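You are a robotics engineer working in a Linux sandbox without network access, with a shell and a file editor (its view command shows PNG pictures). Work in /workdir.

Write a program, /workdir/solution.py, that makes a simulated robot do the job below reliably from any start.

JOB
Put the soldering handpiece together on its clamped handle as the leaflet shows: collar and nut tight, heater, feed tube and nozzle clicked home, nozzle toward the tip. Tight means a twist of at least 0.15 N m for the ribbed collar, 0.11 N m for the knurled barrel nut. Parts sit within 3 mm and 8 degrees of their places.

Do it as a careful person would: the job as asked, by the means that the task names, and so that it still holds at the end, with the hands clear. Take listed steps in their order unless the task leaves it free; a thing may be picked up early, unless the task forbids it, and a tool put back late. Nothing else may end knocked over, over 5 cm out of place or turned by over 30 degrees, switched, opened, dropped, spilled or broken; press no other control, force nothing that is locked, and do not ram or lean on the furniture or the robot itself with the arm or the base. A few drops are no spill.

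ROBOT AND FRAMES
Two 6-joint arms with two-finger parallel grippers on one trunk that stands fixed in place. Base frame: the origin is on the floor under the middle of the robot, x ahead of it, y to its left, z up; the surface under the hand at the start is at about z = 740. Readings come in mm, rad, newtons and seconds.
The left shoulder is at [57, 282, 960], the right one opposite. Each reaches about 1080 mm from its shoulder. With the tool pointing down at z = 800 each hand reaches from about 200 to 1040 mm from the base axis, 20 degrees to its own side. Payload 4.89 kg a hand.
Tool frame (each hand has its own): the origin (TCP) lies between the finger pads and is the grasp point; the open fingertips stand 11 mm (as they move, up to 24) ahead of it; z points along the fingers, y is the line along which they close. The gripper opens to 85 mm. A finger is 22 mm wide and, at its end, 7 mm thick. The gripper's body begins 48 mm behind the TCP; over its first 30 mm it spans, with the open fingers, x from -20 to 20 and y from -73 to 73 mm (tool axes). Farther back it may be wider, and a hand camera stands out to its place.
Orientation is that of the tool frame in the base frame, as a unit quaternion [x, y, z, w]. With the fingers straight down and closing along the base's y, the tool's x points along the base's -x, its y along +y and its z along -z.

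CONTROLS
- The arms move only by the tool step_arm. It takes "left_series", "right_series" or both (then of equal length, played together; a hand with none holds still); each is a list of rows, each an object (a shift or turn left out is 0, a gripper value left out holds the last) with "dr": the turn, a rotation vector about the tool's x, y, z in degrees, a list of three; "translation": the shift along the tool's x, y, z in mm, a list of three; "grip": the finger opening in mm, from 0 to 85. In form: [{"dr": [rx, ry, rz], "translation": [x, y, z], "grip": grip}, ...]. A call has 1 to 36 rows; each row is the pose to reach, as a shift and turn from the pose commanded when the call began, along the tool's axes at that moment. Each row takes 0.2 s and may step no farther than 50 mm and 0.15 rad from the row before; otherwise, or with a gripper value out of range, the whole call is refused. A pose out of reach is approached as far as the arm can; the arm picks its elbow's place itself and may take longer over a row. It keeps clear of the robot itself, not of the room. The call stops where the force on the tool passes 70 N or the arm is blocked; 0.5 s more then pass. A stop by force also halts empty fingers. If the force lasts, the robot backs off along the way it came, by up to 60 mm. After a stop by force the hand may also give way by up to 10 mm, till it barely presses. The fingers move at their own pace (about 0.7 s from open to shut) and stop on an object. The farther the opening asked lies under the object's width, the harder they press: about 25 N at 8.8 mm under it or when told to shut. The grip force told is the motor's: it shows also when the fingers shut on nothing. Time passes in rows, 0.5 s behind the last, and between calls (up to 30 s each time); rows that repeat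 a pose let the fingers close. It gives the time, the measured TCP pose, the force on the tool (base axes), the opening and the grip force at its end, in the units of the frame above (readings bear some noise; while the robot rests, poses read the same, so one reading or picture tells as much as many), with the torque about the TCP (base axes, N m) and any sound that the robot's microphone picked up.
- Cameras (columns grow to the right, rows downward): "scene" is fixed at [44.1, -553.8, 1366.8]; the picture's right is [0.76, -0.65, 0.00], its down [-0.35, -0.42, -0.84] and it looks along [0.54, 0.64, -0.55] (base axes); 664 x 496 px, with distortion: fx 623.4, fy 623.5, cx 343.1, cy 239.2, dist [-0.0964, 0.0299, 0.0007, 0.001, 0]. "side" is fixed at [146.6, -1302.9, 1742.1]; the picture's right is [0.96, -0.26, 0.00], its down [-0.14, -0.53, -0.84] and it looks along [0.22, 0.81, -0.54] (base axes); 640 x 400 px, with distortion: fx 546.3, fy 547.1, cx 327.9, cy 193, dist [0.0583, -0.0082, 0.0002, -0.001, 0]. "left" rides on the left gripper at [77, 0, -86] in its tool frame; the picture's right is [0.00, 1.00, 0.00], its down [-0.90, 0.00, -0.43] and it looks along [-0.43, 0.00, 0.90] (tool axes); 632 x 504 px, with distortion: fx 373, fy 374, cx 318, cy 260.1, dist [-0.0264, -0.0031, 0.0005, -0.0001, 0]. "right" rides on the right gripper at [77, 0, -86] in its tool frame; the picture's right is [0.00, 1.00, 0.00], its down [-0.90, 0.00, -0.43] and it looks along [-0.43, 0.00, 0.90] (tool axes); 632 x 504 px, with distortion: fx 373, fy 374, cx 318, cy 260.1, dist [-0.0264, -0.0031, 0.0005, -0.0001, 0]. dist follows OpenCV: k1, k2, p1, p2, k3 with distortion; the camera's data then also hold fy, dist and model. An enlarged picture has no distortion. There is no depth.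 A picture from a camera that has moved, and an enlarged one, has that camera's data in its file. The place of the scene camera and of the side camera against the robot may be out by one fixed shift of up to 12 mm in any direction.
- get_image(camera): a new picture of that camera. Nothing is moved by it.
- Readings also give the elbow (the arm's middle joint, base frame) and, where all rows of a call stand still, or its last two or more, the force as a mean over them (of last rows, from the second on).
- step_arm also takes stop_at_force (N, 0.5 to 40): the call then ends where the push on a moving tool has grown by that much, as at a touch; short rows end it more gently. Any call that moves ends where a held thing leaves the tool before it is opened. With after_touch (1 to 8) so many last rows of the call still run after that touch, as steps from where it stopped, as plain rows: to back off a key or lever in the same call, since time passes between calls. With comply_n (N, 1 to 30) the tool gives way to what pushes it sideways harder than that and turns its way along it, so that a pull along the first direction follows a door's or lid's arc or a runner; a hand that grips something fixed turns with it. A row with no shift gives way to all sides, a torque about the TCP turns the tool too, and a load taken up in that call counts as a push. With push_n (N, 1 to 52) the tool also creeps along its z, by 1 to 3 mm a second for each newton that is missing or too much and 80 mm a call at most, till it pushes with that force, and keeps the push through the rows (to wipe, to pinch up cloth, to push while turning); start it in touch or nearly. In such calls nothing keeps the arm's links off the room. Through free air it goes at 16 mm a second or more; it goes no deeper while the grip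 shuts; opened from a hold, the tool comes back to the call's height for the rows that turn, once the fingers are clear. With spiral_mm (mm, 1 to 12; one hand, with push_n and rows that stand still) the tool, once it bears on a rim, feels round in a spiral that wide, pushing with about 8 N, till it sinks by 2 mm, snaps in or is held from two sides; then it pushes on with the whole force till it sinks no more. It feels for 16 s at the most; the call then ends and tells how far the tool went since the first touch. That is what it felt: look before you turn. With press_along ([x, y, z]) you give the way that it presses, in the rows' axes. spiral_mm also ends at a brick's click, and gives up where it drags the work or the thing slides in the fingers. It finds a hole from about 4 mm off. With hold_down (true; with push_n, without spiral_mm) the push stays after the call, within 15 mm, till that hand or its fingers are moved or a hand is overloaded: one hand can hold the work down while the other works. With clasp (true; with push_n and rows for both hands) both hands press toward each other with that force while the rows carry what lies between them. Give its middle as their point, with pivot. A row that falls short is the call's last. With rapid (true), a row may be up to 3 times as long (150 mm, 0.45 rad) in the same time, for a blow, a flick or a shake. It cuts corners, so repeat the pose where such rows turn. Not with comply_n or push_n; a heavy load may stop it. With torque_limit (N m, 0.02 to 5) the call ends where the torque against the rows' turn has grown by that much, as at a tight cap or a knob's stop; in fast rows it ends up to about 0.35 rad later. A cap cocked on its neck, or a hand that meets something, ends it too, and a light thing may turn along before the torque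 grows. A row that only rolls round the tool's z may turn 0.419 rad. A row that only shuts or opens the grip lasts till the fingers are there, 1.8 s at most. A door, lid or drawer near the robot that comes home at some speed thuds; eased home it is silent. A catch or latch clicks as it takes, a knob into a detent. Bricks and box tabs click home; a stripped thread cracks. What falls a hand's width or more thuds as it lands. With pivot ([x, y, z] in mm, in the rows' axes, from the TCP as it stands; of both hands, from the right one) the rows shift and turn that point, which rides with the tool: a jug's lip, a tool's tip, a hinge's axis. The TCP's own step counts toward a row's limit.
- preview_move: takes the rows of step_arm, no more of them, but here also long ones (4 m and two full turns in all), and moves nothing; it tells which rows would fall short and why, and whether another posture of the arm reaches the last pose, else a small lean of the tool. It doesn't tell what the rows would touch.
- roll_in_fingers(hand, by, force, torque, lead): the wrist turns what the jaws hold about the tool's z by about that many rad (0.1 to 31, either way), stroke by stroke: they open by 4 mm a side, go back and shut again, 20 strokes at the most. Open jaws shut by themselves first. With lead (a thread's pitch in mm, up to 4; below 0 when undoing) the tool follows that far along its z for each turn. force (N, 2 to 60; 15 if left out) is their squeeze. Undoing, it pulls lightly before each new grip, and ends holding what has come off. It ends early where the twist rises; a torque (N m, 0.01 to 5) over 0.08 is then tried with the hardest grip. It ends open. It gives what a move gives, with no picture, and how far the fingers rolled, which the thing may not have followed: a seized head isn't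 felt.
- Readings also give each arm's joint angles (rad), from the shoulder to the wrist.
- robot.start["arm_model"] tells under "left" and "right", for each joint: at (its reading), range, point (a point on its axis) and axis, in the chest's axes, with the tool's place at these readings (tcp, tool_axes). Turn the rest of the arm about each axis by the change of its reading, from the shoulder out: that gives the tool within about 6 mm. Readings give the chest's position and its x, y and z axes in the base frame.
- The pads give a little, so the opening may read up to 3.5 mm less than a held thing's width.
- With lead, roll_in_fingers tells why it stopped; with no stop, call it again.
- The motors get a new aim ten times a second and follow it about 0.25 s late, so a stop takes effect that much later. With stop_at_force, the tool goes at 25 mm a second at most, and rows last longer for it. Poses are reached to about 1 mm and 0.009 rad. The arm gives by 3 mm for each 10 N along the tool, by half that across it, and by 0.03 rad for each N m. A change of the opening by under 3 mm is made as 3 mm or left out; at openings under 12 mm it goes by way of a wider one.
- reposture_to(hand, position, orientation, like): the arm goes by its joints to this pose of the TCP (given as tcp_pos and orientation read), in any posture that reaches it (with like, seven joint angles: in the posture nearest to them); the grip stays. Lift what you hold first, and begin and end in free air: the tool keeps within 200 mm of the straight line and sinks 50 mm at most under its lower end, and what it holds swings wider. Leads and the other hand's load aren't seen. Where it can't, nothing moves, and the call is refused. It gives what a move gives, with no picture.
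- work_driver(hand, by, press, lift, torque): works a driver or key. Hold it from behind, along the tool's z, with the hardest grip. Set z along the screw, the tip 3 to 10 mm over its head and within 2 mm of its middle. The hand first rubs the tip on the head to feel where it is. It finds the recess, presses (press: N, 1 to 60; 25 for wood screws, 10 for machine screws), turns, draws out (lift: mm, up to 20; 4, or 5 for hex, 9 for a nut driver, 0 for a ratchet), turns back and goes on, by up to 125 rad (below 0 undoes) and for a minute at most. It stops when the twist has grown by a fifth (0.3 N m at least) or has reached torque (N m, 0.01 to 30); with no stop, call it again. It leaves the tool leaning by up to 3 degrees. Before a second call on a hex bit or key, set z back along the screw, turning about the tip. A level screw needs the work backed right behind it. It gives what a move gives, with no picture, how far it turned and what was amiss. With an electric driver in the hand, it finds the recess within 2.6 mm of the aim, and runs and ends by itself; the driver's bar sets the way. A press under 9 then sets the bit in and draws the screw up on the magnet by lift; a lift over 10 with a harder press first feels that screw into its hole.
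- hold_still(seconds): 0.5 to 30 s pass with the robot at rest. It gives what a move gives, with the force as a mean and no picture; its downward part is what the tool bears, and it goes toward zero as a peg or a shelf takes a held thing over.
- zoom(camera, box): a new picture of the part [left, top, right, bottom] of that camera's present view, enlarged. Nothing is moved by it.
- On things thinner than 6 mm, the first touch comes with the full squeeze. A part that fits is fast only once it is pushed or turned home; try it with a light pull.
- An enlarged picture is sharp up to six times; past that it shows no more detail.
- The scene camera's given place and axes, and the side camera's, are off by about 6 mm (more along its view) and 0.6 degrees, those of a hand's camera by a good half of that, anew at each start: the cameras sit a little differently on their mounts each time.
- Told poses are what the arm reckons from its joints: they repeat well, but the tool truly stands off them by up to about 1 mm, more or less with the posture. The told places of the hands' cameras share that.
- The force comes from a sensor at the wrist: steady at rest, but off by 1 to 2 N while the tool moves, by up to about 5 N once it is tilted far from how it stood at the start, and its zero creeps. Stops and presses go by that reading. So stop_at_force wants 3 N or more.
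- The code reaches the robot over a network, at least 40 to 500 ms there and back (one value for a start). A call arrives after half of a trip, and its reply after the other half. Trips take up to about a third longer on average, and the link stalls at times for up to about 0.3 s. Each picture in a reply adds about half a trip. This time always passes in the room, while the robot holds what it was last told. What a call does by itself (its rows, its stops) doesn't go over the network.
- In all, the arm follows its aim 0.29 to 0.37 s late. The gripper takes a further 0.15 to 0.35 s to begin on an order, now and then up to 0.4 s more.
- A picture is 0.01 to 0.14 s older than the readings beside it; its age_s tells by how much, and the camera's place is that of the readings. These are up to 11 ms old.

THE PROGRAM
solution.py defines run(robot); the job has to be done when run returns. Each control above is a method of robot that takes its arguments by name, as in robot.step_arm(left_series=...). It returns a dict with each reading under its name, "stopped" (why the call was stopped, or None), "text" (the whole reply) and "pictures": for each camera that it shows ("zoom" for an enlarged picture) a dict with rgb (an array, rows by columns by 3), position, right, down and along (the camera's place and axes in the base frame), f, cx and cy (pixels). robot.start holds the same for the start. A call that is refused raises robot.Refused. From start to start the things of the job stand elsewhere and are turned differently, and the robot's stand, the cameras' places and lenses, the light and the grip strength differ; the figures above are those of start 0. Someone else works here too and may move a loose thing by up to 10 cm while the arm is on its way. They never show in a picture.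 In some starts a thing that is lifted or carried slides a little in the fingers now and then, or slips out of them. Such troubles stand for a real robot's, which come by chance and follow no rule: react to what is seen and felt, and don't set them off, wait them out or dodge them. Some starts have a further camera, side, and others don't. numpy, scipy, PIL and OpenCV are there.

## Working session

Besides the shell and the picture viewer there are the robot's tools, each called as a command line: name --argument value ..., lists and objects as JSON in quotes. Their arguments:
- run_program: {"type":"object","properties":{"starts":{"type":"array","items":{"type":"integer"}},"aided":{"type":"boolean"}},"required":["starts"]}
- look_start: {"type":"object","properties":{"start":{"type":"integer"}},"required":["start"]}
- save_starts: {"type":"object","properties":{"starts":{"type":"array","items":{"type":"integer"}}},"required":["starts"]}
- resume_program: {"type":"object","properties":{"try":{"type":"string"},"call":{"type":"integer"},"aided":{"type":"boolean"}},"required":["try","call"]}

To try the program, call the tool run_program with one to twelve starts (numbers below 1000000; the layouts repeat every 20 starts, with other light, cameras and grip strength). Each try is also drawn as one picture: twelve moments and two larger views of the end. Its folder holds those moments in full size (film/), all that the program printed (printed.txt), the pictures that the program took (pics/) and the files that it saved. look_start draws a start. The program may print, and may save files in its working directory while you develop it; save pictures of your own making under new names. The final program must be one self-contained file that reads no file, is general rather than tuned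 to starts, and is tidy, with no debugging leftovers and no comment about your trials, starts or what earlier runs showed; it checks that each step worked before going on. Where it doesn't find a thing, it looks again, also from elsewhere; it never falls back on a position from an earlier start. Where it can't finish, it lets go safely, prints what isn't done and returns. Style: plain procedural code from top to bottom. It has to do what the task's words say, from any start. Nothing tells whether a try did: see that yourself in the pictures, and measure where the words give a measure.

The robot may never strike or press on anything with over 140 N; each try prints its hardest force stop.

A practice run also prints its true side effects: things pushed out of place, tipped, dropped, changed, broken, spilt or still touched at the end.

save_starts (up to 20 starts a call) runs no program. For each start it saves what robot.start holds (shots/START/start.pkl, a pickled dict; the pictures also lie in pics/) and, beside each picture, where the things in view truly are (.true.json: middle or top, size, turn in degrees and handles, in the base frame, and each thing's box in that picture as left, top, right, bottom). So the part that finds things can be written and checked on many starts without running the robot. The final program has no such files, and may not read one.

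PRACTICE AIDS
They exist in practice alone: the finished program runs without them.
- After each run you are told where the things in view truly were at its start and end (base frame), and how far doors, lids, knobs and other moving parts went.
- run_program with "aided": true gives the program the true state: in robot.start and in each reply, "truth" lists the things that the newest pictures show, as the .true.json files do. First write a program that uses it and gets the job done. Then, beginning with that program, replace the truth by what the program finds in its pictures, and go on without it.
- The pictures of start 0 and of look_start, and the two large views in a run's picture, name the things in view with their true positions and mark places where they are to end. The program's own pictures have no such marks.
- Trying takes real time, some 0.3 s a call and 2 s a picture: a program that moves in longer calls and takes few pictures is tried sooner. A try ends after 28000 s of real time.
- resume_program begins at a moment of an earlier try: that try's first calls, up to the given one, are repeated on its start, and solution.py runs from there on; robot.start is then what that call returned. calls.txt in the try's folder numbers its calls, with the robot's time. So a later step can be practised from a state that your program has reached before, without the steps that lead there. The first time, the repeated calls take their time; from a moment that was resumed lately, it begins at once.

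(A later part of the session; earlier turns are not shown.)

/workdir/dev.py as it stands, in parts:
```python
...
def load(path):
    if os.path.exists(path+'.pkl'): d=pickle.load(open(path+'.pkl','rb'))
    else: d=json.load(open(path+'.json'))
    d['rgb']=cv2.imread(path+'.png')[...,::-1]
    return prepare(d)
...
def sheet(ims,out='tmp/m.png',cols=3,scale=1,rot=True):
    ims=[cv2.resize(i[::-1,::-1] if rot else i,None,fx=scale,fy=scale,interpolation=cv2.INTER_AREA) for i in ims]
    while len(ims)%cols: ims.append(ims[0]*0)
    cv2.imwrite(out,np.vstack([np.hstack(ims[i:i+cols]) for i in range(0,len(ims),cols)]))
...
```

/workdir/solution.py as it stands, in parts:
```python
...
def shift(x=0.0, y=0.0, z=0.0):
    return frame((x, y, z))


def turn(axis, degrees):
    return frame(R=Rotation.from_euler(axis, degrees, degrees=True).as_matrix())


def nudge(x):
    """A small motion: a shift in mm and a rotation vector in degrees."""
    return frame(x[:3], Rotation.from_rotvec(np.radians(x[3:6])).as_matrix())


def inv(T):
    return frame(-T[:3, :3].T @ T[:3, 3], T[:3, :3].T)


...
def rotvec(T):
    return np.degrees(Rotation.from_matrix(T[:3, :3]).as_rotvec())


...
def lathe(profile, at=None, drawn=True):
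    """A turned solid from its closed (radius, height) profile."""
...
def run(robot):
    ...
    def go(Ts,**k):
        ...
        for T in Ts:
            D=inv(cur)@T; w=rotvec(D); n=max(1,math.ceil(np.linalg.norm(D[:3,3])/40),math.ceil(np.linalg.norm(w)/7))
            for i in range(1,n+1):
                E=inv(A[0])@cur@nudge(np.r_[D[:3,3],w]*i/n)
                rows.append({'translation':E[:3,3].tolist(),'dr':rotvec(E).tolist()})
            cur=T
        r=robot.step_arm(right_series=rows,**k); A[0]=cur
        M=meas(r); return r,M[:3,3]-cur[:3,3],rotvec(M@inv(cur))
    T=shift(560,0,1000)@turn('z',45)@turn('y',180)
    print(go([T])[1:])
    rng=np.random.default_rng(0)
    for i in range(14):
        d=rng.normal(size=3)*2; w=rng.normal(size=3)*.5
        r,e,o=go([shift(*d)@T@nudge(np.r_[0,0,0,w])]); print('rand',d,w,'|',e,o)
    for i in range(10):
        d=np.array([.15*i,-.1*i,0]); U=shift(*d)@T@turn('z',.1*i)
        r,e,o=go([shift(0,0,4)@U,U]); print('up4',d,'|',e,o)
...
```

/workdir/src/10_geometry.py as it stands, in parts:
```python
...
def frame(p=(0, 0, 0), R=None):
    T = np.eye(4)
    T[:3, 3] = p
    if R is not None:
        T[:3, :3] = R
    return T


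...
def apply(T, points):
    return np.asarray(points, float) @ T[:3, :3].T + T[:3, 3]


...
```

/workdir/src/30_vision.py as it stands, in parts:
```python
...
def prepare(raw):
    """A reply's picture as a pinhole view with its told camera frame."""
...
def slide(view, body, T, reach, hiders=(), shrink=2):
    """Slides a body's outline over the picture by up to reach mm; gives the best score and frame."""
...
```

run_program --starts '[13]' --aided true

```text
start 13: the program ran to its end; ended at 59 s after 57 calls; force stops 0; side effects: none; picture: runs/007_start13/film.png
truly, at the start (base frame, mm): feed bracket middle [689.0, 36.0, 744.0], turned 124.0 degrees; brass spacer middle [411.0, -28.0, 747.0], turned 52.0 degrees; soldering tip middle [550.0, 240.0, 776.0], turned 90.0 degrees; steel barrel middle [513.0, -67.0, 765.0], turned -5.0 degrees; ceramic heater middle [610.0, 240.0, 787.0], turned -90.0 degrees; ribbed collar middle [684.0, -20.0, 753.0], turned 78.0 degrees; knurled barrel nut middle [550.0, -155.0, 747.0], turned 63.0 degrees; feed tube middle [625.0, -100.0, 780.0], turned -90.0 degrees; bent nozzle middle [616.0, -160.0, 772.0], turned 0.0 degrees; orange-banded potentiometer middle [529.0, -313.0, 761.0], turned -90.0 degrees; leaflet middle [832.0, 88.0, 873.0], turned -90.0 degrees; blue-banded potentiometer middle [529.0, -359.0, 761.0], turned -90.0 degrees; orange-sleeved lead middle [637.0, -313.0, 760.0]; blue-sleeved lead middle [637.0, -359.0, 760.0]; purple-banded potentiometer middle [529.0, -405.0, 761.0], turned -90.0 degrees; tub of rivets middle [871.0, 409.0, 769.0], turned -77.0 degrees
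truly, at the end (base frame, mm): feed bracket middle [689.0, 36.0, 744.0], turned 124.0 degrees; brass spacer middle [411.0, -28.0, 747.0], turned 52.0 degrees; soldering tip middle [550.0, 240.0, 776.0], turned 90.0 degrees; steel barrel middle [513.0, -67.0, 765.0], turned -5.0 degrees; ceramic heater middle [610.0, 240.0, 787.0], turned -90.0 degrees; ribbed collar middle [684.0, -20.0, 753.0], turned 78.0 degrees; knurled barrel nut middle [550.0, -155.0, 747.0], turned 63.0 degrees; feed tube middle [625.0, -100.0, 780.0], turned -90.0 degrees; bent nozzle middle [616.0, -160.0, 772.0], turned 0.0 degrees; leaflet middle [832.0, 88.0, 873.0], turned -90.0 degrees; tub of rivets middle [871.0, 409.0, 769.0], turned -77.0 degrees; tub of springs middle [875.0, 477.0, 769.0], turned -90.0 degrees; orange-banded potentiometer middle [529.0, -313.0, 761.0], turned -90.0 degrees; orange-sleeved lead middle [637.0, -313.0, 760.0]; tub of grommets middle [945.0, 409.0, 769.0], turned -77.0 degrees; tub of washers middle [871.0, 545.0, 769.0], turned -103.0 degrees
-0.3 -0.6  0.3] [ 0.15 -0.06  0.17]
up4 [ 0.75 -0.5   0.  ] | [-0.45 -0.4  -0.2 ] [ 0.15 -0.06  0.27]
up4 [ 0.9 -0.6  0. ] | [-0.5 -0.2 -0.2] [ 0.11  0.04 -0.09]
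up4 [ 1.05 -0.7   0.  ] | [-0.25  0.1   0.4 ] [0.11 0.04 0.01]
up4 [ 1.2 -0.8  0. ] | [ 0.2 -0.3 -0.2] [0.11 0.04 0.11]
up4 [ 1.35 -0.9   0.  ] | [-0.05 -0.2  -0.2 ] [0.11 0.04 0.21]
all [ 0. -0.  0.] | [-0.4  0.2 -0.1] [-0.3   0.12 -0.08]
all [ 0.15 -0.1   0.  ] | [-0.25 -0.4  -0.4 ] [-0.3   0.12  0.13]
all [ 0.3 -0.2  0. ] | [-0.2 -0.2 -0.6] [0.11 0.04 0.02]
all [ 0.45 -0.3   0.  ] | [-0.35  0.    0.  ] [0.11 0.04 0.12]
all [ 0.6 -0.4  0. ] | [-0.6  0.   0. ] [-0.06 -0.15 -0.19]
all [ 0.75 -0.5   0.  ] | [-0.15  0.    0.6 ] [-0.15  0.06  0.02]
all [ 0.9 -0.6  0. ] | [ 0.  -0.5  0.1] [-0.19  0.17 -0.24]
all [ 1.05 -0.7   0.  ] | [-0.05 -0.5   0.1 ] [-0.19  0.17 -0.14]
all [ 1.2 -0.8  0. ] | [-0.1 -0.4  0. ] [-0.11 -0.04 -0.15]
all [ 1.35 -0.9   0.  ] | [ 0.05 -0.4   0.2 ] [-0.3   0.13  0.1 ]
dn -0.0 | [-0.5 -0.6  0.3] [-0.3   0.12  0.03]
dn -0.4 | [-0.6 -0.5 -0.1] [-0.3   0.12  0.03]
dn -0.8 | [-0.6 -0.5  0.4] [-0.3   0.12  0.03]
dn -1.2000000000000002 | [-0.6 -0.5  0.8] [-0.3   0.12  0.03]
dn -1.6 | [-0.6 -0.8 -0.2] [-0.3   0.12  0.03]
dn -2.0 | [-0.6 -0.8  0.3] [-0.3   0.12  0.03]
dn -2.4000000000000004 | [-0.5 -0.7 -0.1] [-0.3   0.12  0.03]
dn -2.8000000000000003 | [-0.5 -0.7  0.3] [-0.3   0.12  0.03]
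dnf -5 | [-0.5 -0.6  0.2] [-0.3   0.12  0.03] 47.1
dnf -12 | [-0.6 -0.5  0.1] [-0.3   0.12  0.03] 48.1
dnf -19 | [-0.5 -0.5 -0.4] [-0.3   0.12  0.03] 49.1
dnf -26 | [-0.7 -0.6  0. ] [-0.3   0.12  0.03] 50.1
dnf -33 | [-0.3 -0.5  0.1] [-0.15  0.06  0.03] 51.0
dnf -40 | [-0.5 -0.7  0.1] [-0.3   0.12  0.03] 52.0
yaw 0.0 | [-0.3 -0.7 -0.2] [-0.15  0.06  0.03] [0.492, 0.394, 0.0, 1.461, 1.852, 1.573, -0.295]
yaw 0.15 | [-0.2 -0.6 -0.3] [-0.3   0.12  0.18] [0.492, 0.394, 0.0, 1.461, 1.852, 1.573, -0.295]
yaw 0.3 | [-0.2 -0.6 -0.2] [-0.3   0.12  0.33] [0.492, 0.394, 0.0, 1.461, 1.852, 1.573, -0.295]
yaw 0.44999999999999996 | [-0.2 -0.6 -0.2] [-0.3   0.13 -0.03] [0.492, 0.394, 0.0, 1.461, 1.852, 1.573, -0.284]
yaw 0.6 | [-0.2 -0.6 -0.2] [-0.3   0.13  0.16] [0.492, 0.394, 0.0, 1.461, 1.852, 1.573, -0.286]
yaw 0.75 | [-0.2 -0.6 -0.2] [-0.3   0.13  0.31] [0.492, 0.394, 0.0, 1.461, 1.852, 1.573, -0.286]
yaw 0.8999999999999999 | [-0.2 -0.6 -0.2] [-0.3   0.13 -0.05] [0.492, 0.394, 0.0, 1.461, 1.852, 1.573, -0.278]
yaw 1.05 | [-0.2 -0.6 -0.2] [-0.3   0.13  0.1 ] [0.492, 0.394, 0.0, 1.461, 1.852, 1.573, -0.278]
```

```bash
cd /workdir; head -30 $(ls -d runs/* | tail -1)/printed.txt
```

```text
(array([-0.2,  0.9, -0.1]), array([-0.15,  0.06,  0.28]))
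rand [ 0.25 -0.26  1.28] [ 0.05 -0.27  0.18] | [-0.15 -0.04 -0.18] [ 0.02 -0.2  -0.05]
rand [ 2.61  1.89 -1.41] [-0.63 -0.31  0.02] | [ 0.09  0.41 -0.19] [-0.12  0.25  0.2 ]
rand [-4.65 -0.44 -2.49] [-0.37 -0.27 -0.16] | [-0.25  0.34  0.09] [-0.13  0.06  0.02]
rand [ 0.82  2.09 -0.26] [ 0.68 -0.33  0.18] | [ 0.08  0.31 -0.14] [-0.02 -0.14 -0.16]
rand [ 1.81  0.19 -1.49] [-0.46 -0.23  0.11] | [0.09 0.51 0.29] [-0.17 -0.03 -0.12]
rand [-2.02 -0.42 -0.32] [0.27 0.11 0.18] | [-0.38  0.22 -0.18] [ 0.1  -0.08 -0.16]
rand [-1.31 -0.26  1.57] [ 0.75 -0.63  0.76] | [0.31 0.06 0.13] [-0.18  0.12 -0.09]
rand [2.69 1.56 0.53] [-0.16  0.73  0.98] | [-0.49  0.24 -0.03] [0.06 0.22 0.18]
rand [3.6  2.63 0.71] [-0.6  -0.    0.33] | [ 0.1  -0.03  0.09] [ 0.06 -0.1   0.1 ]
rand [-2.58  0.79  0.86] [ 0.35 -0.59 -0.33] | [-0.32  0.41  0.34] [-0.02 -0.01 -0.05]
rand [-0.87 -2.34  3.48] [-0.25  0.16 -0.13] | [0.27 0.14 0.52] [-0.08  0.07  0.15]
rand [3.17 2.64 1.27] [-1.1   0.03  0.34] | [ 0.03  0.36 -0.47] [-0.07  0.23  0.16]
rand [ 2.01 -1.24  3.64] [-0.66 -0.33  0.47] | [-0.21  0.54 -0.34] [-0.07  0.03  0.24]
rand [0.1  4.   0.38] [-0.32 -0.19 -0.55] | [-0.6   0.3   0.42] [-0.21 -0.15 -0.16]
up4 [ 0. -0.  0.] | [-0.2 -0.4  0.2] [ 0.15 -0.06  0.28]
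up4 [ 0.15 -0.1   0.  ] | [-0.45 -0.2  -0.3 ] [ 0.15 -0.06 -0.13]
up4 [ 0.3 -0.2  0. ] | [-0.6 -0.2  0.3] [ 0.15 -0.06 -0.03]
up4 [ 0.45 -0.3   0.  ] | [-0.65  0.   -0.1 ] [ 0.15 -0.06  0.07]
up4 [ 0.6 -0.4  0. ] | [-0.3 -0.6  0.3] [ 0.15 -0.06  0.17]
up4 [ 0.75 -0.5   0.  ] | [-0.45 -0.4  -0.2 ] [ 0.15 -0.06  0.27]
up4 [ 0.9 -0.6  0. ] | [-0.5 -0.2 -0.2] [ 0.11  0.04 -0.09]
up4 [ 1.05 -0.7   0.  ] | [-0.25  0.1   0.4 ] [0.11 0.04 0.01]
up4 [ 1.2 -0.8  0. ] | [ 0.2 -0.3 -0.2] [0.11 0.04 0.11]
up4 [ 1.35 -0.9   0.  ] | [-0.05 -0.2  -0.2 ] [0.11 0.04 0.21]
all [ 0. -0.  0.] | [-0.4  0.2 -0.1] [-0.3   0.12 -0.08]
all [ 0.15 -0.1   0.  ] | [-0.25 -0.4  -0.4 ] [-0.3   0.12  0.13]
all [ 0.3 -0.2  0. ] | [-0.2 -0.2 -0.6] [0.11 0.04 0.02]
all [ 0.45 -0.3   0.  ] | [-0.35  0.    0.  ] [0.11 0.04 0.12]
all [ 0.6 -0.4  0. ] | [-0.6  0.   0. ] [-0.06 -0.15 -0.19]
```

```bash
cd /workdir; python3 - <<'E'
s=open('solution.py').read()
s=s[:s.index("    T=shift(560,0,1000)")]
s+='''    T=shift(560,0,1000)@turn('z',-20)@turn('y',180)
    r=go([T])[0]; T0=T; P0=inv(T0)
    def show(tag,r): print(tag,(P0@A[0])[:3,3],(P0@meas(r))[:3,3])
    show('start',r)
    for i in range(14):
        r=go([A[0]@shift(.25)])[0]; show('x+.25',r)
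    for i in range(8):
        r=go([A[0]@shift(-.25)])[0]; show('x-.25',r)
    for d in [1.3,-1.3,1.3,-1.3,1.7,-1.7,2.3,-2.3,2.6,-2.6,3.3,-3.3,4.6,-4.6,7.3,-7.3,12.5,-12.5,25.3,-25.3]:
        r=go([A[0]@shift(d)])[0]; show(f'x{d}',r)
    for i in range(10):
        r=go([A[0]@shift(0,.25)])[0]; show('y+.25',r)
    for d in [2.3,-2.3,2.6,-2.6,3.3,-3.3,4.6,-4.6]:
        r=go([A[0]@shift(0,d)])[0]; show(f'y{d}',r)
'''
open('solution.py','w').write(s)
E
```

```text
(no output)
```

run_program --starts '[13]' --aided true

```text
start 13: the program ran to its end; ended at 56 s after 61 calls; force stops 0; side effects: none; picture: runs/008_start13/film.png
truly, at the start (base frame, mm): feed bracket middle [689.0, 36.0, 744.0], turned 124.0 degrees; brass spacer middle [411.0, -28.0, 747.0], turned 52.0 degrees; soldering tip middle [550.0, 240.0, 776.0], turned 90.0 degrees; steel barrel middle [513.0, -67.0, 765.0], turned -5.0 degrees; ceramic heater middle [610.0, 240.0, 787.0], turned -90.0 degrees; ribbed collar middle [684.0, -20.0, 753.0], turned 78.0 degrees; knurled barrel nut middle [550.0, -155.0, 747.0], turned 63.0 degrees; feed tube middle [625.0, -100.0, 780.0], turned -90.0 degrees; bent nozzle middle [616.0, -160.0, 772.0], turned 0.0 degrees; orange-banded potentiometer middle [529.0, -313.0, 761.0], turned -90.0 degrees; leaflet middle [832.0, 88.0, 873.0], turned -90.0 degrees; blue-banded potentiometer middle [529.0, -359.0, 761.0], turned -90.0 degrees; orange-sleeved lead middle [637.0, -313.0, 760.0]; blue-sleeved lead middle [637.0, -359.0, 760.0]; purple-banded potentiometer middle [529.0, -405.0, 761.0], turned -90.0 degrees; tub of rivets middle [871.0, 409.0, 769.0], turned -77.0 degrees
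truly, at the end (base frame, mm): feed bracket middle [689.0, 36.0, 744.0], turned 124.0 degrees; brass spacer middle [411.0, -28.0, 747.0], turned 52.0 degrees; soldering tip middle [550.0, 240.0, 776.0], turned 90.0 degrees; steel barrel middle [513.0, -67.0, 765.0], turned -5.0 degrees; ceramic heater middle [610.0, 240.0, 787.0], turned -90.0 degrees; ribbed collar middle [684.0, -20.0, 753.0], turned 78.0 degrees; knurled barrel nut middle [550.0, -155.0, 747.0], turned 63.0 degrees; feed tube middle [625.0, -100.0, 780.0], turned -90.0 degrees; bent nozzle middle [616.0, -160.0, 772.0], turned 0.0 degrees; leaflet middle [832.0, 88.0, 873.0], turned -90.0 degrees; tub of rivets middle [871.0, 409.0, 769.0], turned -77.0 degrees; tub of springs middle [875.0, 477.0, 769.0], turned -90.0 degrees; orange-banded potentiometer middle [529.0, -313.0, 761.0], turned -90.0 degrees; tub of grommets middle [945.0, 409.0, 769.0], turned -77.0 degrees; orange-sleeved lead middle [637.0, -313.0, 760.0]; tub of washers middle [871.0, 545.0, 769.0], turned -103.0 degrees
start [0. 0. 0.] [0.57 0.11 0.  ]
x+.25 [0.25 0.   0.  ] [0.57 0.11 0.5 ]
x+.25 [0.5 0.  0. ] [0.48 0.15 0.5 ]
x+.25 [ 0.75 -0.    0.  ] [0.44 0.05 0.5 ]
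x+.25 [ 1. -0.  0.] [0.48 0.15 0.5 ]
x+.25 [ 1.25 -0.    0.  ] [1.41 0.66 0.3 ]
x+.25 [ 1.5 -0.   0. ] [1.41 0.66 0.4 ]
x+.25 [ 1.75 -0.    0.  ] [1.78 0.2  0.5 ]
x+.25 [ 2. -0.  0.] [ 2.11 -0.34  0.4 ]
x+.25 [ 2.25 -0.    0.  ] [ 2.11 -0.34  0.5 ]
x+.25 [ 2.5 -0.   0. ] [2.73 0.49 0.3 ]
x+.25 [ 2.75 -0.    0.  ] [2.73 0.49 0.4 ]
x+.25 [ 3. -0.  0.] [2.73 0.49 0.3 ]
x+.25 [ 3.25 -0.    0.  ] [2.73 0.49 0.3 ]
x+.25 [ 3.5 -0.   0. ] [2.73 0.49 0.3 ]
x-.25 [ 3.25 -0.    0.  ] [2.73 0.49 0.3 ]
x-.25 [ 3. -0.  0.] [2.73 0.49 0.3 ]
x-.25 [ 2.75 -0.    0.  ] [2.73 0.49 0.3 ]
x-.25 [ 2.5 -0.   0. ] [2.73 0.49 0.3 ]
x-.25 [ 2.25 -0.    0.  ] [2.73 0.49 0.3 ]
x-.25 [ 2. -0.  0.] [ 2.18 -0.15  0.5 ]
x-.25 [ 1.75 -0.    0.  ] [ 2.18 -0.15  0.5 ]
x-.25 [ 1.5 -0.   0. ] [ 2.18 -0.15  0.5 ]
x1.3 [ 2.8 -0.   0. ] [2.76 0.27 0.2 ]
x-1.3 [ 1.5 -0.   0. ] [ 1.73 -0.21  0.5 ]
x1.3 [ 2.8 -0.   0. ] [2.92 0.43 0.2 ]
x-1.3 [ 1.5 -0.   0. ] [ 2.08 -0.12  0.5 ]
x1.7 [ 3.2 -0.   0. ] [2.99 0.61 0.3 ]
x-1.7 [ 1.5 -0.   0. ] [ 2.08 -0.12  0.3 ]
x2.3 [ 3.8 -0.   0. ] [4.28 0.36 0.6 ]
x-2.3 [ 1.5 -0.   0. ] [1.53 0.4  0.1 ]
x2.6 [ 4.1 -0.   0. ] [4.62 0.13 0.  ]
x-2.6 [ 1.5 -0.   0. ] [1.68 0.24 0.4 ]
x3.3 [ 4.8 -0.   0. ] [ 4.65 -0.1   0.1 ]
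x-3.3 [ 1.5 -0.   0. ] [1.59 0.27 0.1 ]
x4.6 [ 6.1 -0.   0. ] [ 5.91 -0.13  0.2 ]
x-4.6 [ 1.5 -0.   0. ] [1.75 0.43 0.1 ]
x7.3 [ 8.8 -0.   0. ] [9.06 0.32 0.  ]
x-7.3 [ 1.5 -0.   0. ] [ 1.89 -0.37  0.  ]
x12.5 [14. -0.  0.] [14.09  0.41  0.2 ]
x-12.5 [ 1.5 -0.   0. ] [ 1.7 -0.3 -0.1]
x25.3 [26.8 -0.   0. ] [26.6  0.  -0.2]
x-25.3 [ 1.5 -0.   0. ] [ 1.58 -0.04 -0.5 ]
y+.25 [1.5  0.25 0.  ] [ 1.61  0.05 -0.5 ]
y+.25 [1.5 0.5 0. ] [ 1.61  0.05 -0.4 ]
y+.25 [1.5  0.75 0.  ] [ 1.62  1.22 -0.5 ]
y+.25 [1.5 1.  0. ] [ 1.62  1.22 -0.4 ]
y+.25 [1.5  1.25 0.  ] [ 1.62  1.22 -0.5 ]
y+.25 [1.5 1.5 0. ] [ 1.62  1.22 -0.4 ]
y+.25 [1.5  1.75 0.  ] [ 1.62  1.22 -0.4 ]
y+.25 [1.5 2.  0. ] [ 1.62  1.22 -0.5 ]
y+.25 [1.5  2.25 0.  ] [ 1.07  2.06 -0.5 ]
y+.25 [1.5 2.5 0. ] [ 1.07  2.06 -0.4 ]
y2.3 [1.5 4.8 0. ] [ 1.59  4.95 -0.2 ]
y-2.3 [1.5 2.5 0. ] [ 1.5   1.79 -0.5 ]
y2.6 [1.5 5.1 0. ] [ 1.72  5.01 -0.2 ]
y-2.6 [1.5 2.5 0. ] [ 1.29  2.08 -0.4 ]
y3.3 [1.5 5.8 0. ] [ 1.85  5.07 -0.1 ]
y-3.3 [1.5 2.5 0. ] [ 1.21  2.43 -0.2 ]
y4.6 [1.5 7.1 0. ] [ 1.86  6.88 -0.2 ]
y-4.6 [1.5 2.5 0. ] [ 1.43  2.46 -0.6 ]
```

```bash
cd /workdir; head -14 $(ls -d runs/* | tail -1)/printed.txt
```

```text
start [0. 0. 0.] [0.57 0.11 0.  ]
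x+.25 [0.25 0.   0.  ] [0.57 0.11 0.5 ]
x+.25 [0.5 0.  0. ] [0.48 0.15 0.5 ]
x+.25 [ 0.75 -0.    0.  ] [0.44 0.05 0.5 ]
x+.25 [ 1. -0.  0.] [0.48 0.15 0.5 ]
x+.25 [ 1.25 -0.    0.  ] [1.41 0.66 0.3 ]
x+.25 [ 1.5 -0.   0. ] [1.41 0.66 0.4 ]
x+.25 [ 1.75 -0.    0.  ] [1.78 0.2  0.5 ]
x+.25 [ 2. -0.  0.] [ 2.11 -0.34  0.4 ]
x+.25 [ 2.25 -0.    0.  ] [ 2.11 -0.34  0.5 ]
x+.25 [ 2.5 -0.   0. ] [2.73 0.49 0.3 ]
x+.25 [ 2.75 -0.    0.  ] [2.73 0.49 0.4 ]
x+.25 [ 3. -0.  0.] [2.73 0.49 0.3 ]
x+.25 [ 3.25 -0.    0.  ] [2.73 0.49 0.3 ]
```

```bash
cd /workdir
cat > tmp/c1.py <<'E'
exec(open('dev.py').read())
for s in range(0,20,3):
    d=pickle.load(open(f'shots/{s}/start.pkl','rb'))
    for h in ('left','right'):
        T=frame(d[h+'_tcp_pos'],Rotation.from_quat(d[h+'_orientation']).as_matrix()); v=prepare(d['pictures'][h]); M=inv(T)@v['told']
        print(s,h,M[:3,3],np.round(M[:3,2],4).tolist(),v['rgb'].shape,v['f'],end=' | ')
    print()
import re
for l in open('runs/006_start13/printed.txt'):
    m=re.match(r'(\w+) \[.*?\] \[(.*?)\]',l)
    if m and m[1][:2] in('r_','l_','he','nu'):
        v=load('runs/006_start13/'+m[1]); p=np.array(m[2].split(),float); print(m[1],apply(inv(v['told']),p),end='; ')
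E
python3 tmp/c1.py
cat > tmp/c2.py <<'E'
exec(open('dev.py').read())
ims=[]
for s in (1,4,7,8,12,16):
    d=pickle.load(open(f'shots/{s}/start.pkl','rb'))
    v=prepare(d['pictures']['left' if s in(8,16,4) else 'right'])
    rgb=cv2.GaussianBlur(v['rgb'].astype(np.float32),(0,0),.8)+4
    a=np.log(rgb[...,1]/rgb[...,0]); b=np.log(rgb[...,1]/rgb[...,2])
    g=(a>.3)&(b>-.05); m=np.median(a[g]),np.median(b[g]); print(s,m,np.percentile(a[g],[2,98]),np.percentile(b[g],[2,98]))
    dd=np.hypot(a-m[0],(b-m[1])*1.5)
    ims+= [v['rgb'][...,::-1].copy(),cv2.applyColorMap(np.clip(dd*400,0,255).astype(np.uint8),cv2.COLORMAP_JET)]
sheet(ims,cols=4,scale=.75)
E
python3 tmp/c2.py
```

```text
0 left [ 76.47   0.5  -86.35] [-0.4301, 0.0004, 0.9028] (504, 632, 3) 373.0 | 0 right [ 76.6  -0.9 -86.5] [-0.4298, 0.0002, 0.9029] (504, 632, 3) 373.0 | 
3 left [ 76.87   0.63 -86.25] [-0.4331, 0.0003, 0.9013] (504, 632, 3) 373.0 | 3 right [ 75.8  -0.4 -86.6] [-0.4327, -0.0003, 0.9015] (504, 632, 3) 373.0 | 
6 left [ 77.6   0.2 -86.5] [-0.4298, -0.0013, 0.9029] (504, 632, 3) 373.0 | 6 right [ 76.2   0.9 -86.1] [-0.4306, -0.0005, 0.9025] (504, 632, 3) 373.0 | 
9 left [ 77.43  -0.39 -86.36] [-0.4296, -0.0016, 0.903] (504, 632, 3) 373.0 | 9 right [ 76.97   0.9  -86.55] [-0.4313, -0.0011, 0.9022] (504, 632, 3) 373.0 | 
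12 left [ 76.9   0.5 -86.5] [-0.4299, -0.0013, 0.9029] (504, 632, 3) 373.0 | 12 right [ 76.3   0.  -86.3] [-0.4299, -0.0011, 0.9029] (504, 632, 3) 373.0 | 
15 left [ 76.7  -0.5 -86.6] [-0.4311, 0.0002, 0.9023] (504, 632, 3) 373.0 | 15 right [ 77.97  -0.1  -86.44] [-0.4324, -0.0005, 0.9017] (504, 632, 3) 373.0 | 
18 left [ 77.3   0.6 -86.1] [-0.4299, -0.0004, 0.9029] (504, 632, 3) 373.0 | 18 right [ 75.4   0.2 -86.5] [-0.4307, 0.0007, 0.9025] (504, 632, 3) 373.0 | 
r_top [  0.67  31.02 111.06]; r_obl [  1.35  31.47 111.17]; r_ha [  1.2   31.9  109.84]; r_hb [  1.16  31.95 111.64]; r_hc [  1.31  31.69 111.  ]; r_htop [  0.46  31.18 110.94]; nut [  0.99  31.32 110.09]; nut_top [  0.72  31.21 111.14]; l_top [ -0.61  31.91 110.86]; l_obl [ -0.53  32.65 111.18]; l_ha [ -0.46  32.24 110.26]; l_hb [ -0.21  32.24 111.81]; l_hc [ -0.82  32.7  111.38]; l_htop [ -0.98  32.2  110.81]; heater [ -0.75  32.3  110.74]; heater_top [ -0.53  32.05 110.6 ]; 1 (np.float32(0.521785), np.float32(0.1393584)) [0.41 0.59] [0.12 0.16]
4 (np.float32(0.43583286), np.float32(0.24070972)) [0.38 0.48] [0.22 0.26]
7 (np.float32(0.5562163), np.float32(0.09380655)) [0.33 0.61] [0.04 0.11]
8 (np.float32(0.5659988), np.float32(0.15273404)) [0.49 0.62] [0.13 0.18]
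12 (np.float32(0.527075), np.float32(0.13435389)) [0.35 0.58] [0.08 0.15]
16 (np.float32(0.535733), np.float32(0.1287759)) [0.42 0.58] [0.1  0.14]
```

View /workdir/tmp/m.png

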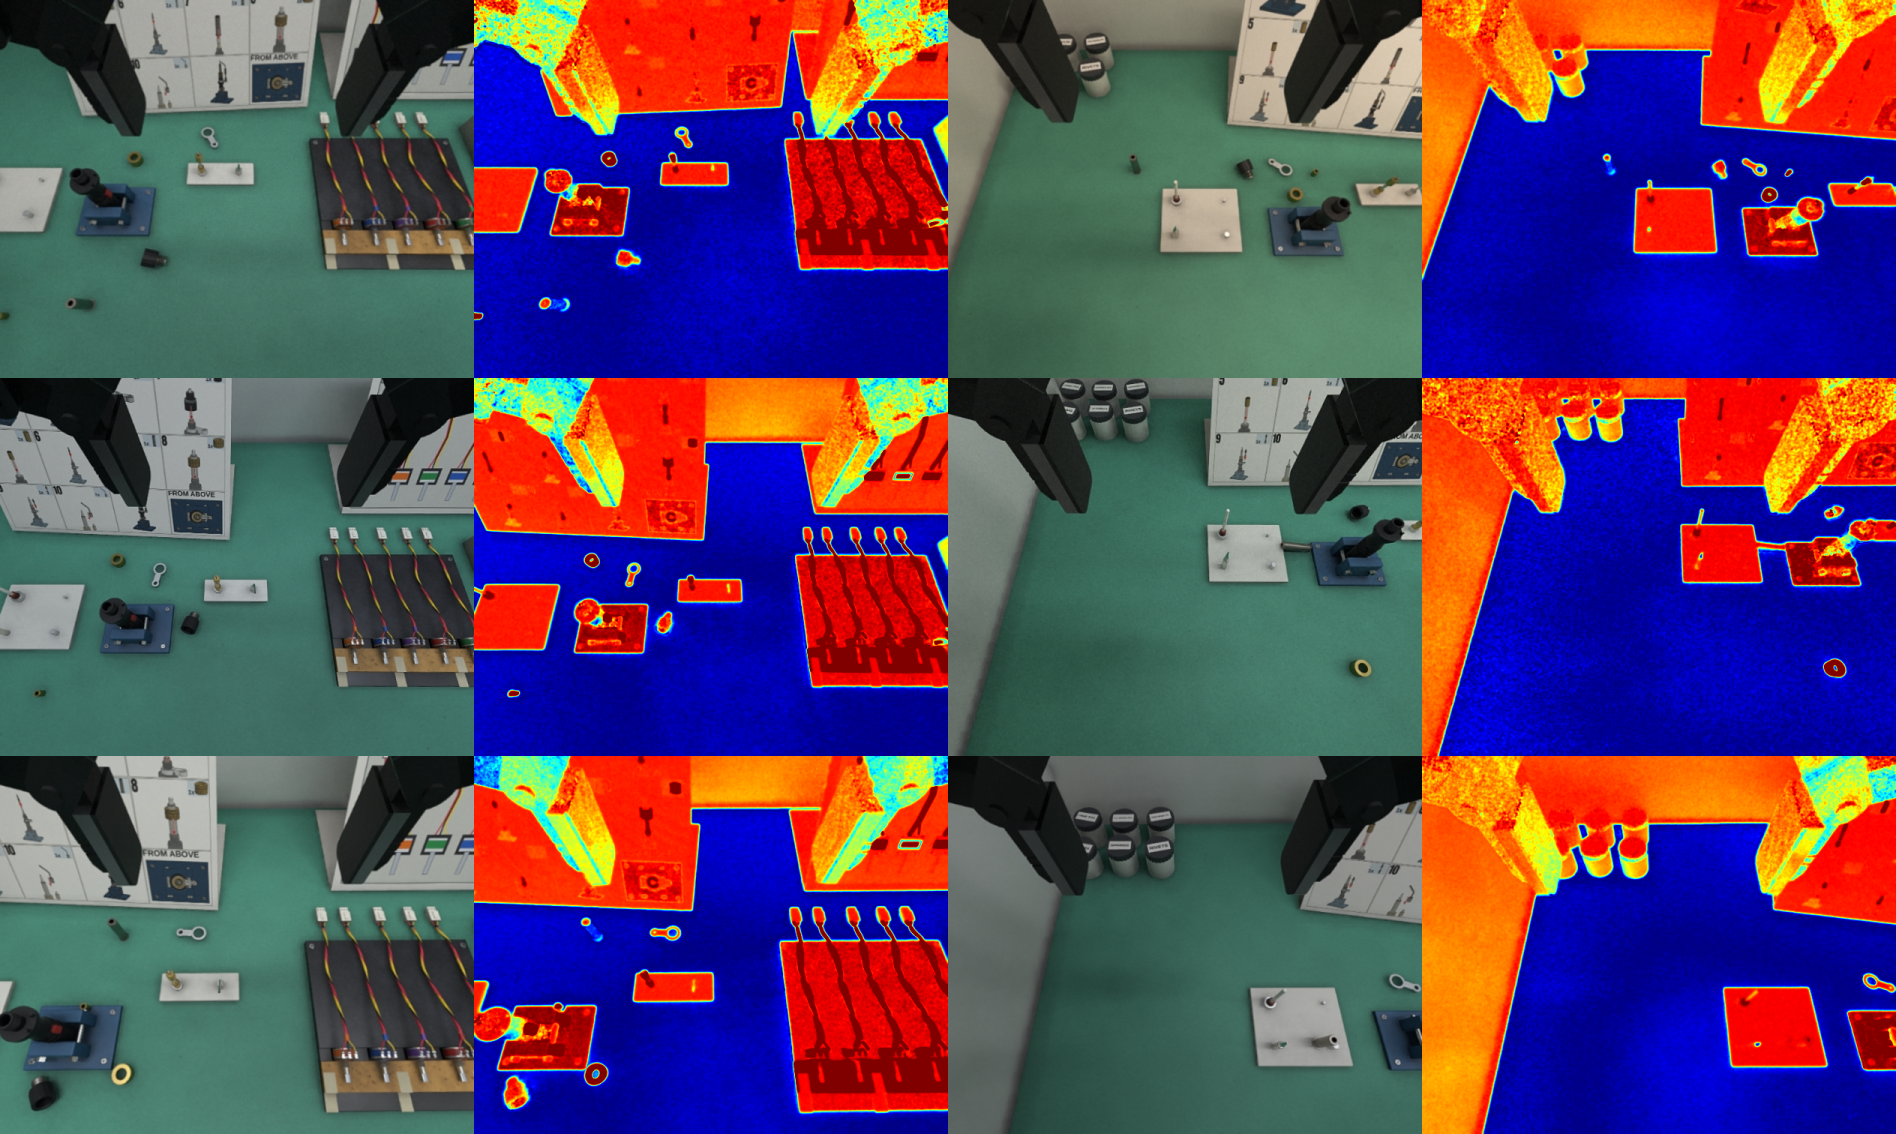

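```bash
cd /workdir; python3 - <<'E'
s=open('solution.py').read()
s=s[:s.index("    T=shift(560,0,1000)")]
s+='''    T=shift(560,30,930)@turn('z',-20)@turn('y',180)
    r=go([T])[0]; T0=T; P0=inv(T0); log=[]
    def show(tag,r):
        z=robot.zoom(camera=h,box=[270,215,366,290]); p=z['pictures']['zoom']; log.append((tag,A[0],meas(r),p,list(z)))
    show('start',r)
    for i in range(8):
        r=go([A[0]@shift(.25)])[0]; show('x+.25',r)
    for i in range(4):
        r=go([A[0]@shift(-.25)])[0]; show('x-.25',r)
    for d in [2.3,-2.3,3.3,-3.3,7.3,-7.3]:
        r=go([A[0]@shift(d)])[0]; show(f'x{d}',r)
    r=robot.hold_still(seconds=2); show('hold',r)
    for i in range(6):
        r=go([A[0]@turn('z',.15)])[0]; show('yaw',r)
    for i in range(6):
        r=go([A[0]@shift(0,0,.3)])[0]; show('z',r)
    import pickle; pickle.dump(log,open('log.pkl','wb'))
'''
open('solution.py','w').write(s)
E
cat > tmp/c3.py <<'E'
exec(open('dev.py').read())
log=pickle.load(open(sorted(glob.glob('runs/*'))[-1]+'/log.pkl','rb'))
res=pickle.load(open('tmp/cal6.pkl','rb')); cal=nudge([res['r'][f'c{i}'] for i in range(6)])
H=[lathe([(0,91),(10,91),(17,106),(17,112),(7.6,112),(7.6,130),(6,130),(5.2,129),(5.2,118),(0,118)])]
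P0=inv(log[0][1]); M=inv(log[0][1])@prepare(log[0][3])['told']; q0=None
print(log[0][4])
for tag,A,me,p,_ in log:
    v=prepare(p); T=inv(v['told']@cal)@shift(560.8,29.7,740.4); s,T=slide(v,H,T,3,shrink=1)
    x=fit([(v,H,lambda x:shift(*x)@T,())],[0,0,0],[1,1,.01]); q=apply(shift(*x)@T,[0,0,121]); w=apply(v['told']@cal,q)
    C=P0@v['told']@inv(M)
    print(f'{tag:6}','cmd',(P0@A)[:3,3],'tcp',(P0@me)[:3,3],'cam',C[:3,3],rotvec(C),'handle',w,round(s,2))
E
```

```text
(no output)
```

run_program --starts '[13]' --aided true

```text
start 13: the program ran to its end; ended at 35 s after 64 calls; force stops 0; side effects: none; picture: runs/009_start13/film.png
truly, at the start (base frame, mm): feed bracket middle [689.0, 36.0, 744.0], turned 124.0 degrees; brass spacer middle [411.0, -28.0, 747.0], turned 52.0 degrees; soldering tip middle [550.0, 240.0, 776.0], turned 90.0 degrees; steel barrel middle [513.0, -67.0, 765.0], turned -5.0 degrees; ceramic heater middle [610.0, 240.0, 787.0], turned -90.0 degrees; ribbed collar middle [684.0, -20.0, 753.0], turned 78.0 degrees; knurled barrel nut middle [550.0, -155.0, 747.0], turned 63.0 degrees; feed tube middle [625.0, -100.0, 780.0], turned -90.0 degrees; bent nozzle middle [616.0, -160.0, 772.0], turned 0.0 degrees; orange-banded potentiometer middle [529.0, -313.0, 761.0], turned -90.0 degrees; leaflet middle [832.0, 88.0, 873.0], turned -90.0 degrees; blue-banded potentiometer middle [529.0, -359.0, 761.0], turned -90.0 degrees; orange-sleeved lead middle [637.0, -313.0, 760.0]; blue-sleeved lead middle [637.0, -359.0, 760.0]; purple-banded potentiometer middle [529.0, -405.0, 761.0], turned -90.0 degrees; tub of rivets middle [871.0, 409.0, 769.0], turned -77.0 degrees
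truly, at the end (base frame, mm): feed bracket middle [689.0, 36.0, 744.0], turned 124.0 degrees; brass spacer middle [411.0, -28.0, 747.0], turned 52.0 degrees; soldering tip middle [550.0, 240.0, 776.0], turned 90.0 degrees; steel barrel middle [513.0, -67.0, 765.0], turned -5.0 degrees; ceramic heater middle [610.0, 240.0, 787.0], turned -90.0 degrees; ribbed collar middle [684.0, -20.0, 753.0], turned 78.0 degrees; knurled barrel nut middle [550.0, -155.0, 747.0], turned 63.0 degrees; feed tube middle [625.0, -100.0, 780.0], turned -90.0 degrees; bent nozzle middle [616.0, -160.0, 772.0], turned 0.0 degrees; leaflet middle [832.0, 88.0, 873.0], turned -90.0 degrees; tub of rivets middle [871.0, 409.0, 769.0], turned -77.0 degrees; orange-banded potentiometer middle [529.0, -313.0, 761.0], turned -90.0 degrees; orange-sleeved lead middle [637.0, -313.0, 760.0]; tub of springs middle [875.0, 477.0, 769.0], turned -90.0 degrees; tub of grommets middle [945.0, 409.0, 769.0], turned -77.0 degrees; blue-banded potentiometer middle [529.0, -359.0, 761.0], turned -90.0 degrees
```

```bash
cd /workdir; python3 tmp/c3.py
```

```text
['stopped', 'text', '6.57 times; it has an f, cx and cy of its own', 'truth', 'pictures']
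start  cmd [0. 0. 0.] tcp [ 0.63 -0.02 -0.3 ] cam [0. 0. 0.] [0. 0. 0.] handle [560.91  29.73 861.44] 0.74
x+.25  cmd [0.25 0.   0.  ] tcp [ 0.63 -0.02 -0.2 ] cam [-0.26 -0.19  0.1 ] [ 0.05  0.   -0.  ] handle [561.01  29.63 861.5 ] 0.71
x+.25  cmd [0.5 0.  0. ] tcp [ 0.63 -0.02 -0.2 ] cam [-0.26 -0.2   0.1 ] [ 0.05 -0.   -0.  ] handle [561.02  29.61 861.51] 0.71
x+.25  cmd [ 0.75 -0.    0.  ] tcp [ 0.63 -0.02 -0.2 ] cam [-0.26 -0.19  0.1 ] [ 0.05  0.   -0.  ] handle [561.02  29.61 861.51] 0.72
x+.25  cmd [ 1. -0.  0.] tcp [ 0.63 -0.02 -0.2 ] cam [-0.26 -0.2   0.1 ] [ 0.05 -0.   -0.  ] handle [561.02  29.62 861.51] 0.74
x+.25  cmd [ 1.25 -0.    0.  ] tcp [ 1.76  0.74 -0.3 ] cam [0.7  0.41 0.39] [ 0.08 -0.01 -0.02] handle [560.84  29.6  861.43] 0.68
x+.25  cmd [ 1.5 -0.   0. ] tcp [ 1.63  0.68 -0.3 ] cam [0.67 0.32 0.39] [ 0.07 -0.01 -0.02] handle [560.79  29.57 861.42] 0.68
x+.25  cmd [ 1.75 -0.    0.  ] tcp [ 1.63  0.68 -0.3 ] cam [0.67 0.32 0.4 ] [ 0.07 -0.   -0.02] handle [560.8   29.57 861.42] 0.67
x+.25  cmd [ 2. -0.  0.] tcp [ 2.14 -0.25 -0.3 ] cam [ 1.57 -0.41  0.1 ] [ 0.04  0.   -0.01] handle [560.62  29.72 861.31] 0.69
x-.25  cmd [ 1.75 -0.    0.  ] tcp [ 2.14 -0.25 -0.2 ] cam [ 1.58 -0.42  0.21] [ 0.05  0.01 -0.01] handle [560.63  29.7  861.32] 0.7
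x-.25  cmd [ 1.5 -0.   0. ] tcp [ 2.05 -0.21 -0.2 ] cam [ 1.58 -0.42  0.21] [ 0.05  0.01 -0.01] handle [560.6   29.71 861.31] 0.72
x-.25  cmd [ 1.25 -0.    0.  ] tcp [1.63 0.68 0.  ] cam [0.89 0.34 0.4 ] [ 0.08 -0.   -0.02] handle [560.65  29.61 861.35] 0.7
x-.25  cmd [ 1. -0.  0.] tcp [ 1.6   0.59 -0.2 ] cam [0.85 0.25 0.18] [ 0.06 -0.01 -0.02] handle [560.69  29.51 861.38] 0.69
x2.3   cmd [3.3 0.  0. ] tcp [ 3.9   0.18 -0.5 ] cam [3.41 0.09 0.17] [ 0.04 -0.02 -0.02] handle [560.66  29.68 861.34] 0.66
x-2.3  cmd [ 1. -0.  0.] tcp [ 0.92  0.2  -0.2 ] cam [ 0.25 -0.06  0.23] [ 0.06  0.02 -0.01] handle [560.74  29.73 861.37] 0.73
x3.3   cmd [4.3 0.  0. ] tcp [ 4.54  0.48 -0.5 ] cam [ 4.01  0.28 -0.14] [ 0.04 -0.03 -0.  ] handle [560.82  29.72 861.4 ] 0.67
x-3.3  cmd [ 1. -0.  0.] tcp [0.98 0.07 0.2 ] cam [ 0.36 -0.08  0.24] [ 0.06  0.03 -0.01] handle [560.89  29.75 861.43] 0.73
x7.3   cmd [ 8.3 -0.   0. ] tcp [ 8.27  0.5  -0.4 ] cam [7.86 0.37 0.25] [ 0.05 -0.04 -0.01] handle [560.69  29.74 861.34] 0.64
x-7.3  cmd [ 1. -0.  0.] tcp [ 1.14  0.22 -0.1 ] cam [0.3  0.03 0.24] [ 0.06  0.03 -0.  ] handle [560.96  29.76 861.46] 0.74
hold   cmd [ 1. -0.  0.] tcp [ 1.18  0.32 -0.3 ] cam [ 0.37  0.13 -0.01] [ 0.04 -0.01 -0.01] handle [561.02  29.79 861.48] 0.73
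yaw    cmd [ 1. -0.  0.] tcp [ 1.18  0.32 -0.3 ] cam [ 0.37  0.13 -0.01] [ 0.04 -0.01 -0.01] handle [561.03  29.79 861.48] 0.74
yaw    cmd [ 1. -0.  0.] tcp [ 1.18  0.32 -0.3 ] cam [ 0.37  0.13 -0.01] [ 0.04 -0.01 -0.01] handle [561.03  29.8  861.48] 0.73
yaw    cmd [ 1. -0.  0.] tcp [ 1.18  0.32 -0.3 ] cam [ 0.45 -0.05  0.39] [ 0.05 -0.01  0.49] handle [560.74  29.66 861.38] 0.69
yaw    cmd [ 1. -0.  0.] tcp [ 1.18  0.32 -0.3 ] cam [ 0.45 -0.05  0.39] [ 0.05 -0.01  0.49] handle [560.75  29.67 861.38] 0.69
yaw    cmd [ 1. -0.  0.] tcp [ 1.18  0.32 -0.3 ] cam [ 0.45 -0.05  0.39] [ 0.05 -0.01  0.49] handle [560.76  29.67 861.38] 0.67
yaw    cmd [ 1. -0.  0.] tcp [ 1.18  0.32 -0.3 ] cam [ 0.42 -0.07  0.13] [0.06 0.02 0.99] handle [560.84  29.6  861.43] 0.73
z      cmd [ 1.  -0.   0.3] tcp [ 1.18  0.32 -0.3 ] cam [ 0.42 -0.08  0.13] [0.06 0.02 1.  ] handle [560.85  29.59 861.44] 0.74
z      cmd [ 1.  -0.   0.6] tcp [ 1.49 -0.01  0.9 ] cam [ 0.5  -0.1   1.21] [0.06 0.01 0.99] handle [560.76  29.57 861.4 ] 0.71
z      cmd [ 1.  -0.   0.9] tcp [ 1.49 -0.01  0.8 ] cam [ 0.58 -0.13  1.1 ] [0.06 0.   0.99] handle [560.72  29.56 861.39] 0.72
z      cmd [ 1.  -0.   1.2] tcp [ 1.49 -0.01  0.8 ] cam [ 0.59 -0.13  1.11] [0.06 0.01 0.99] handle [560.72  29.56 861.39] 0.72
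z      cmd [ 1.  -0.   1.5] tcp [1.2  0.09 1.9 ] cam [0.67 0.07 2.22] [0.05 0.01 0.99] handle [560.7   29.82 861.33] 0.69
z      cmd [ 1.  -0.   1.8] tcp [1.2  0.09 1.6 ] cam [0.65 0.09 2.01] [0.04 0.   0.99] handle [560.71  29.82 861.34] 0.67
```

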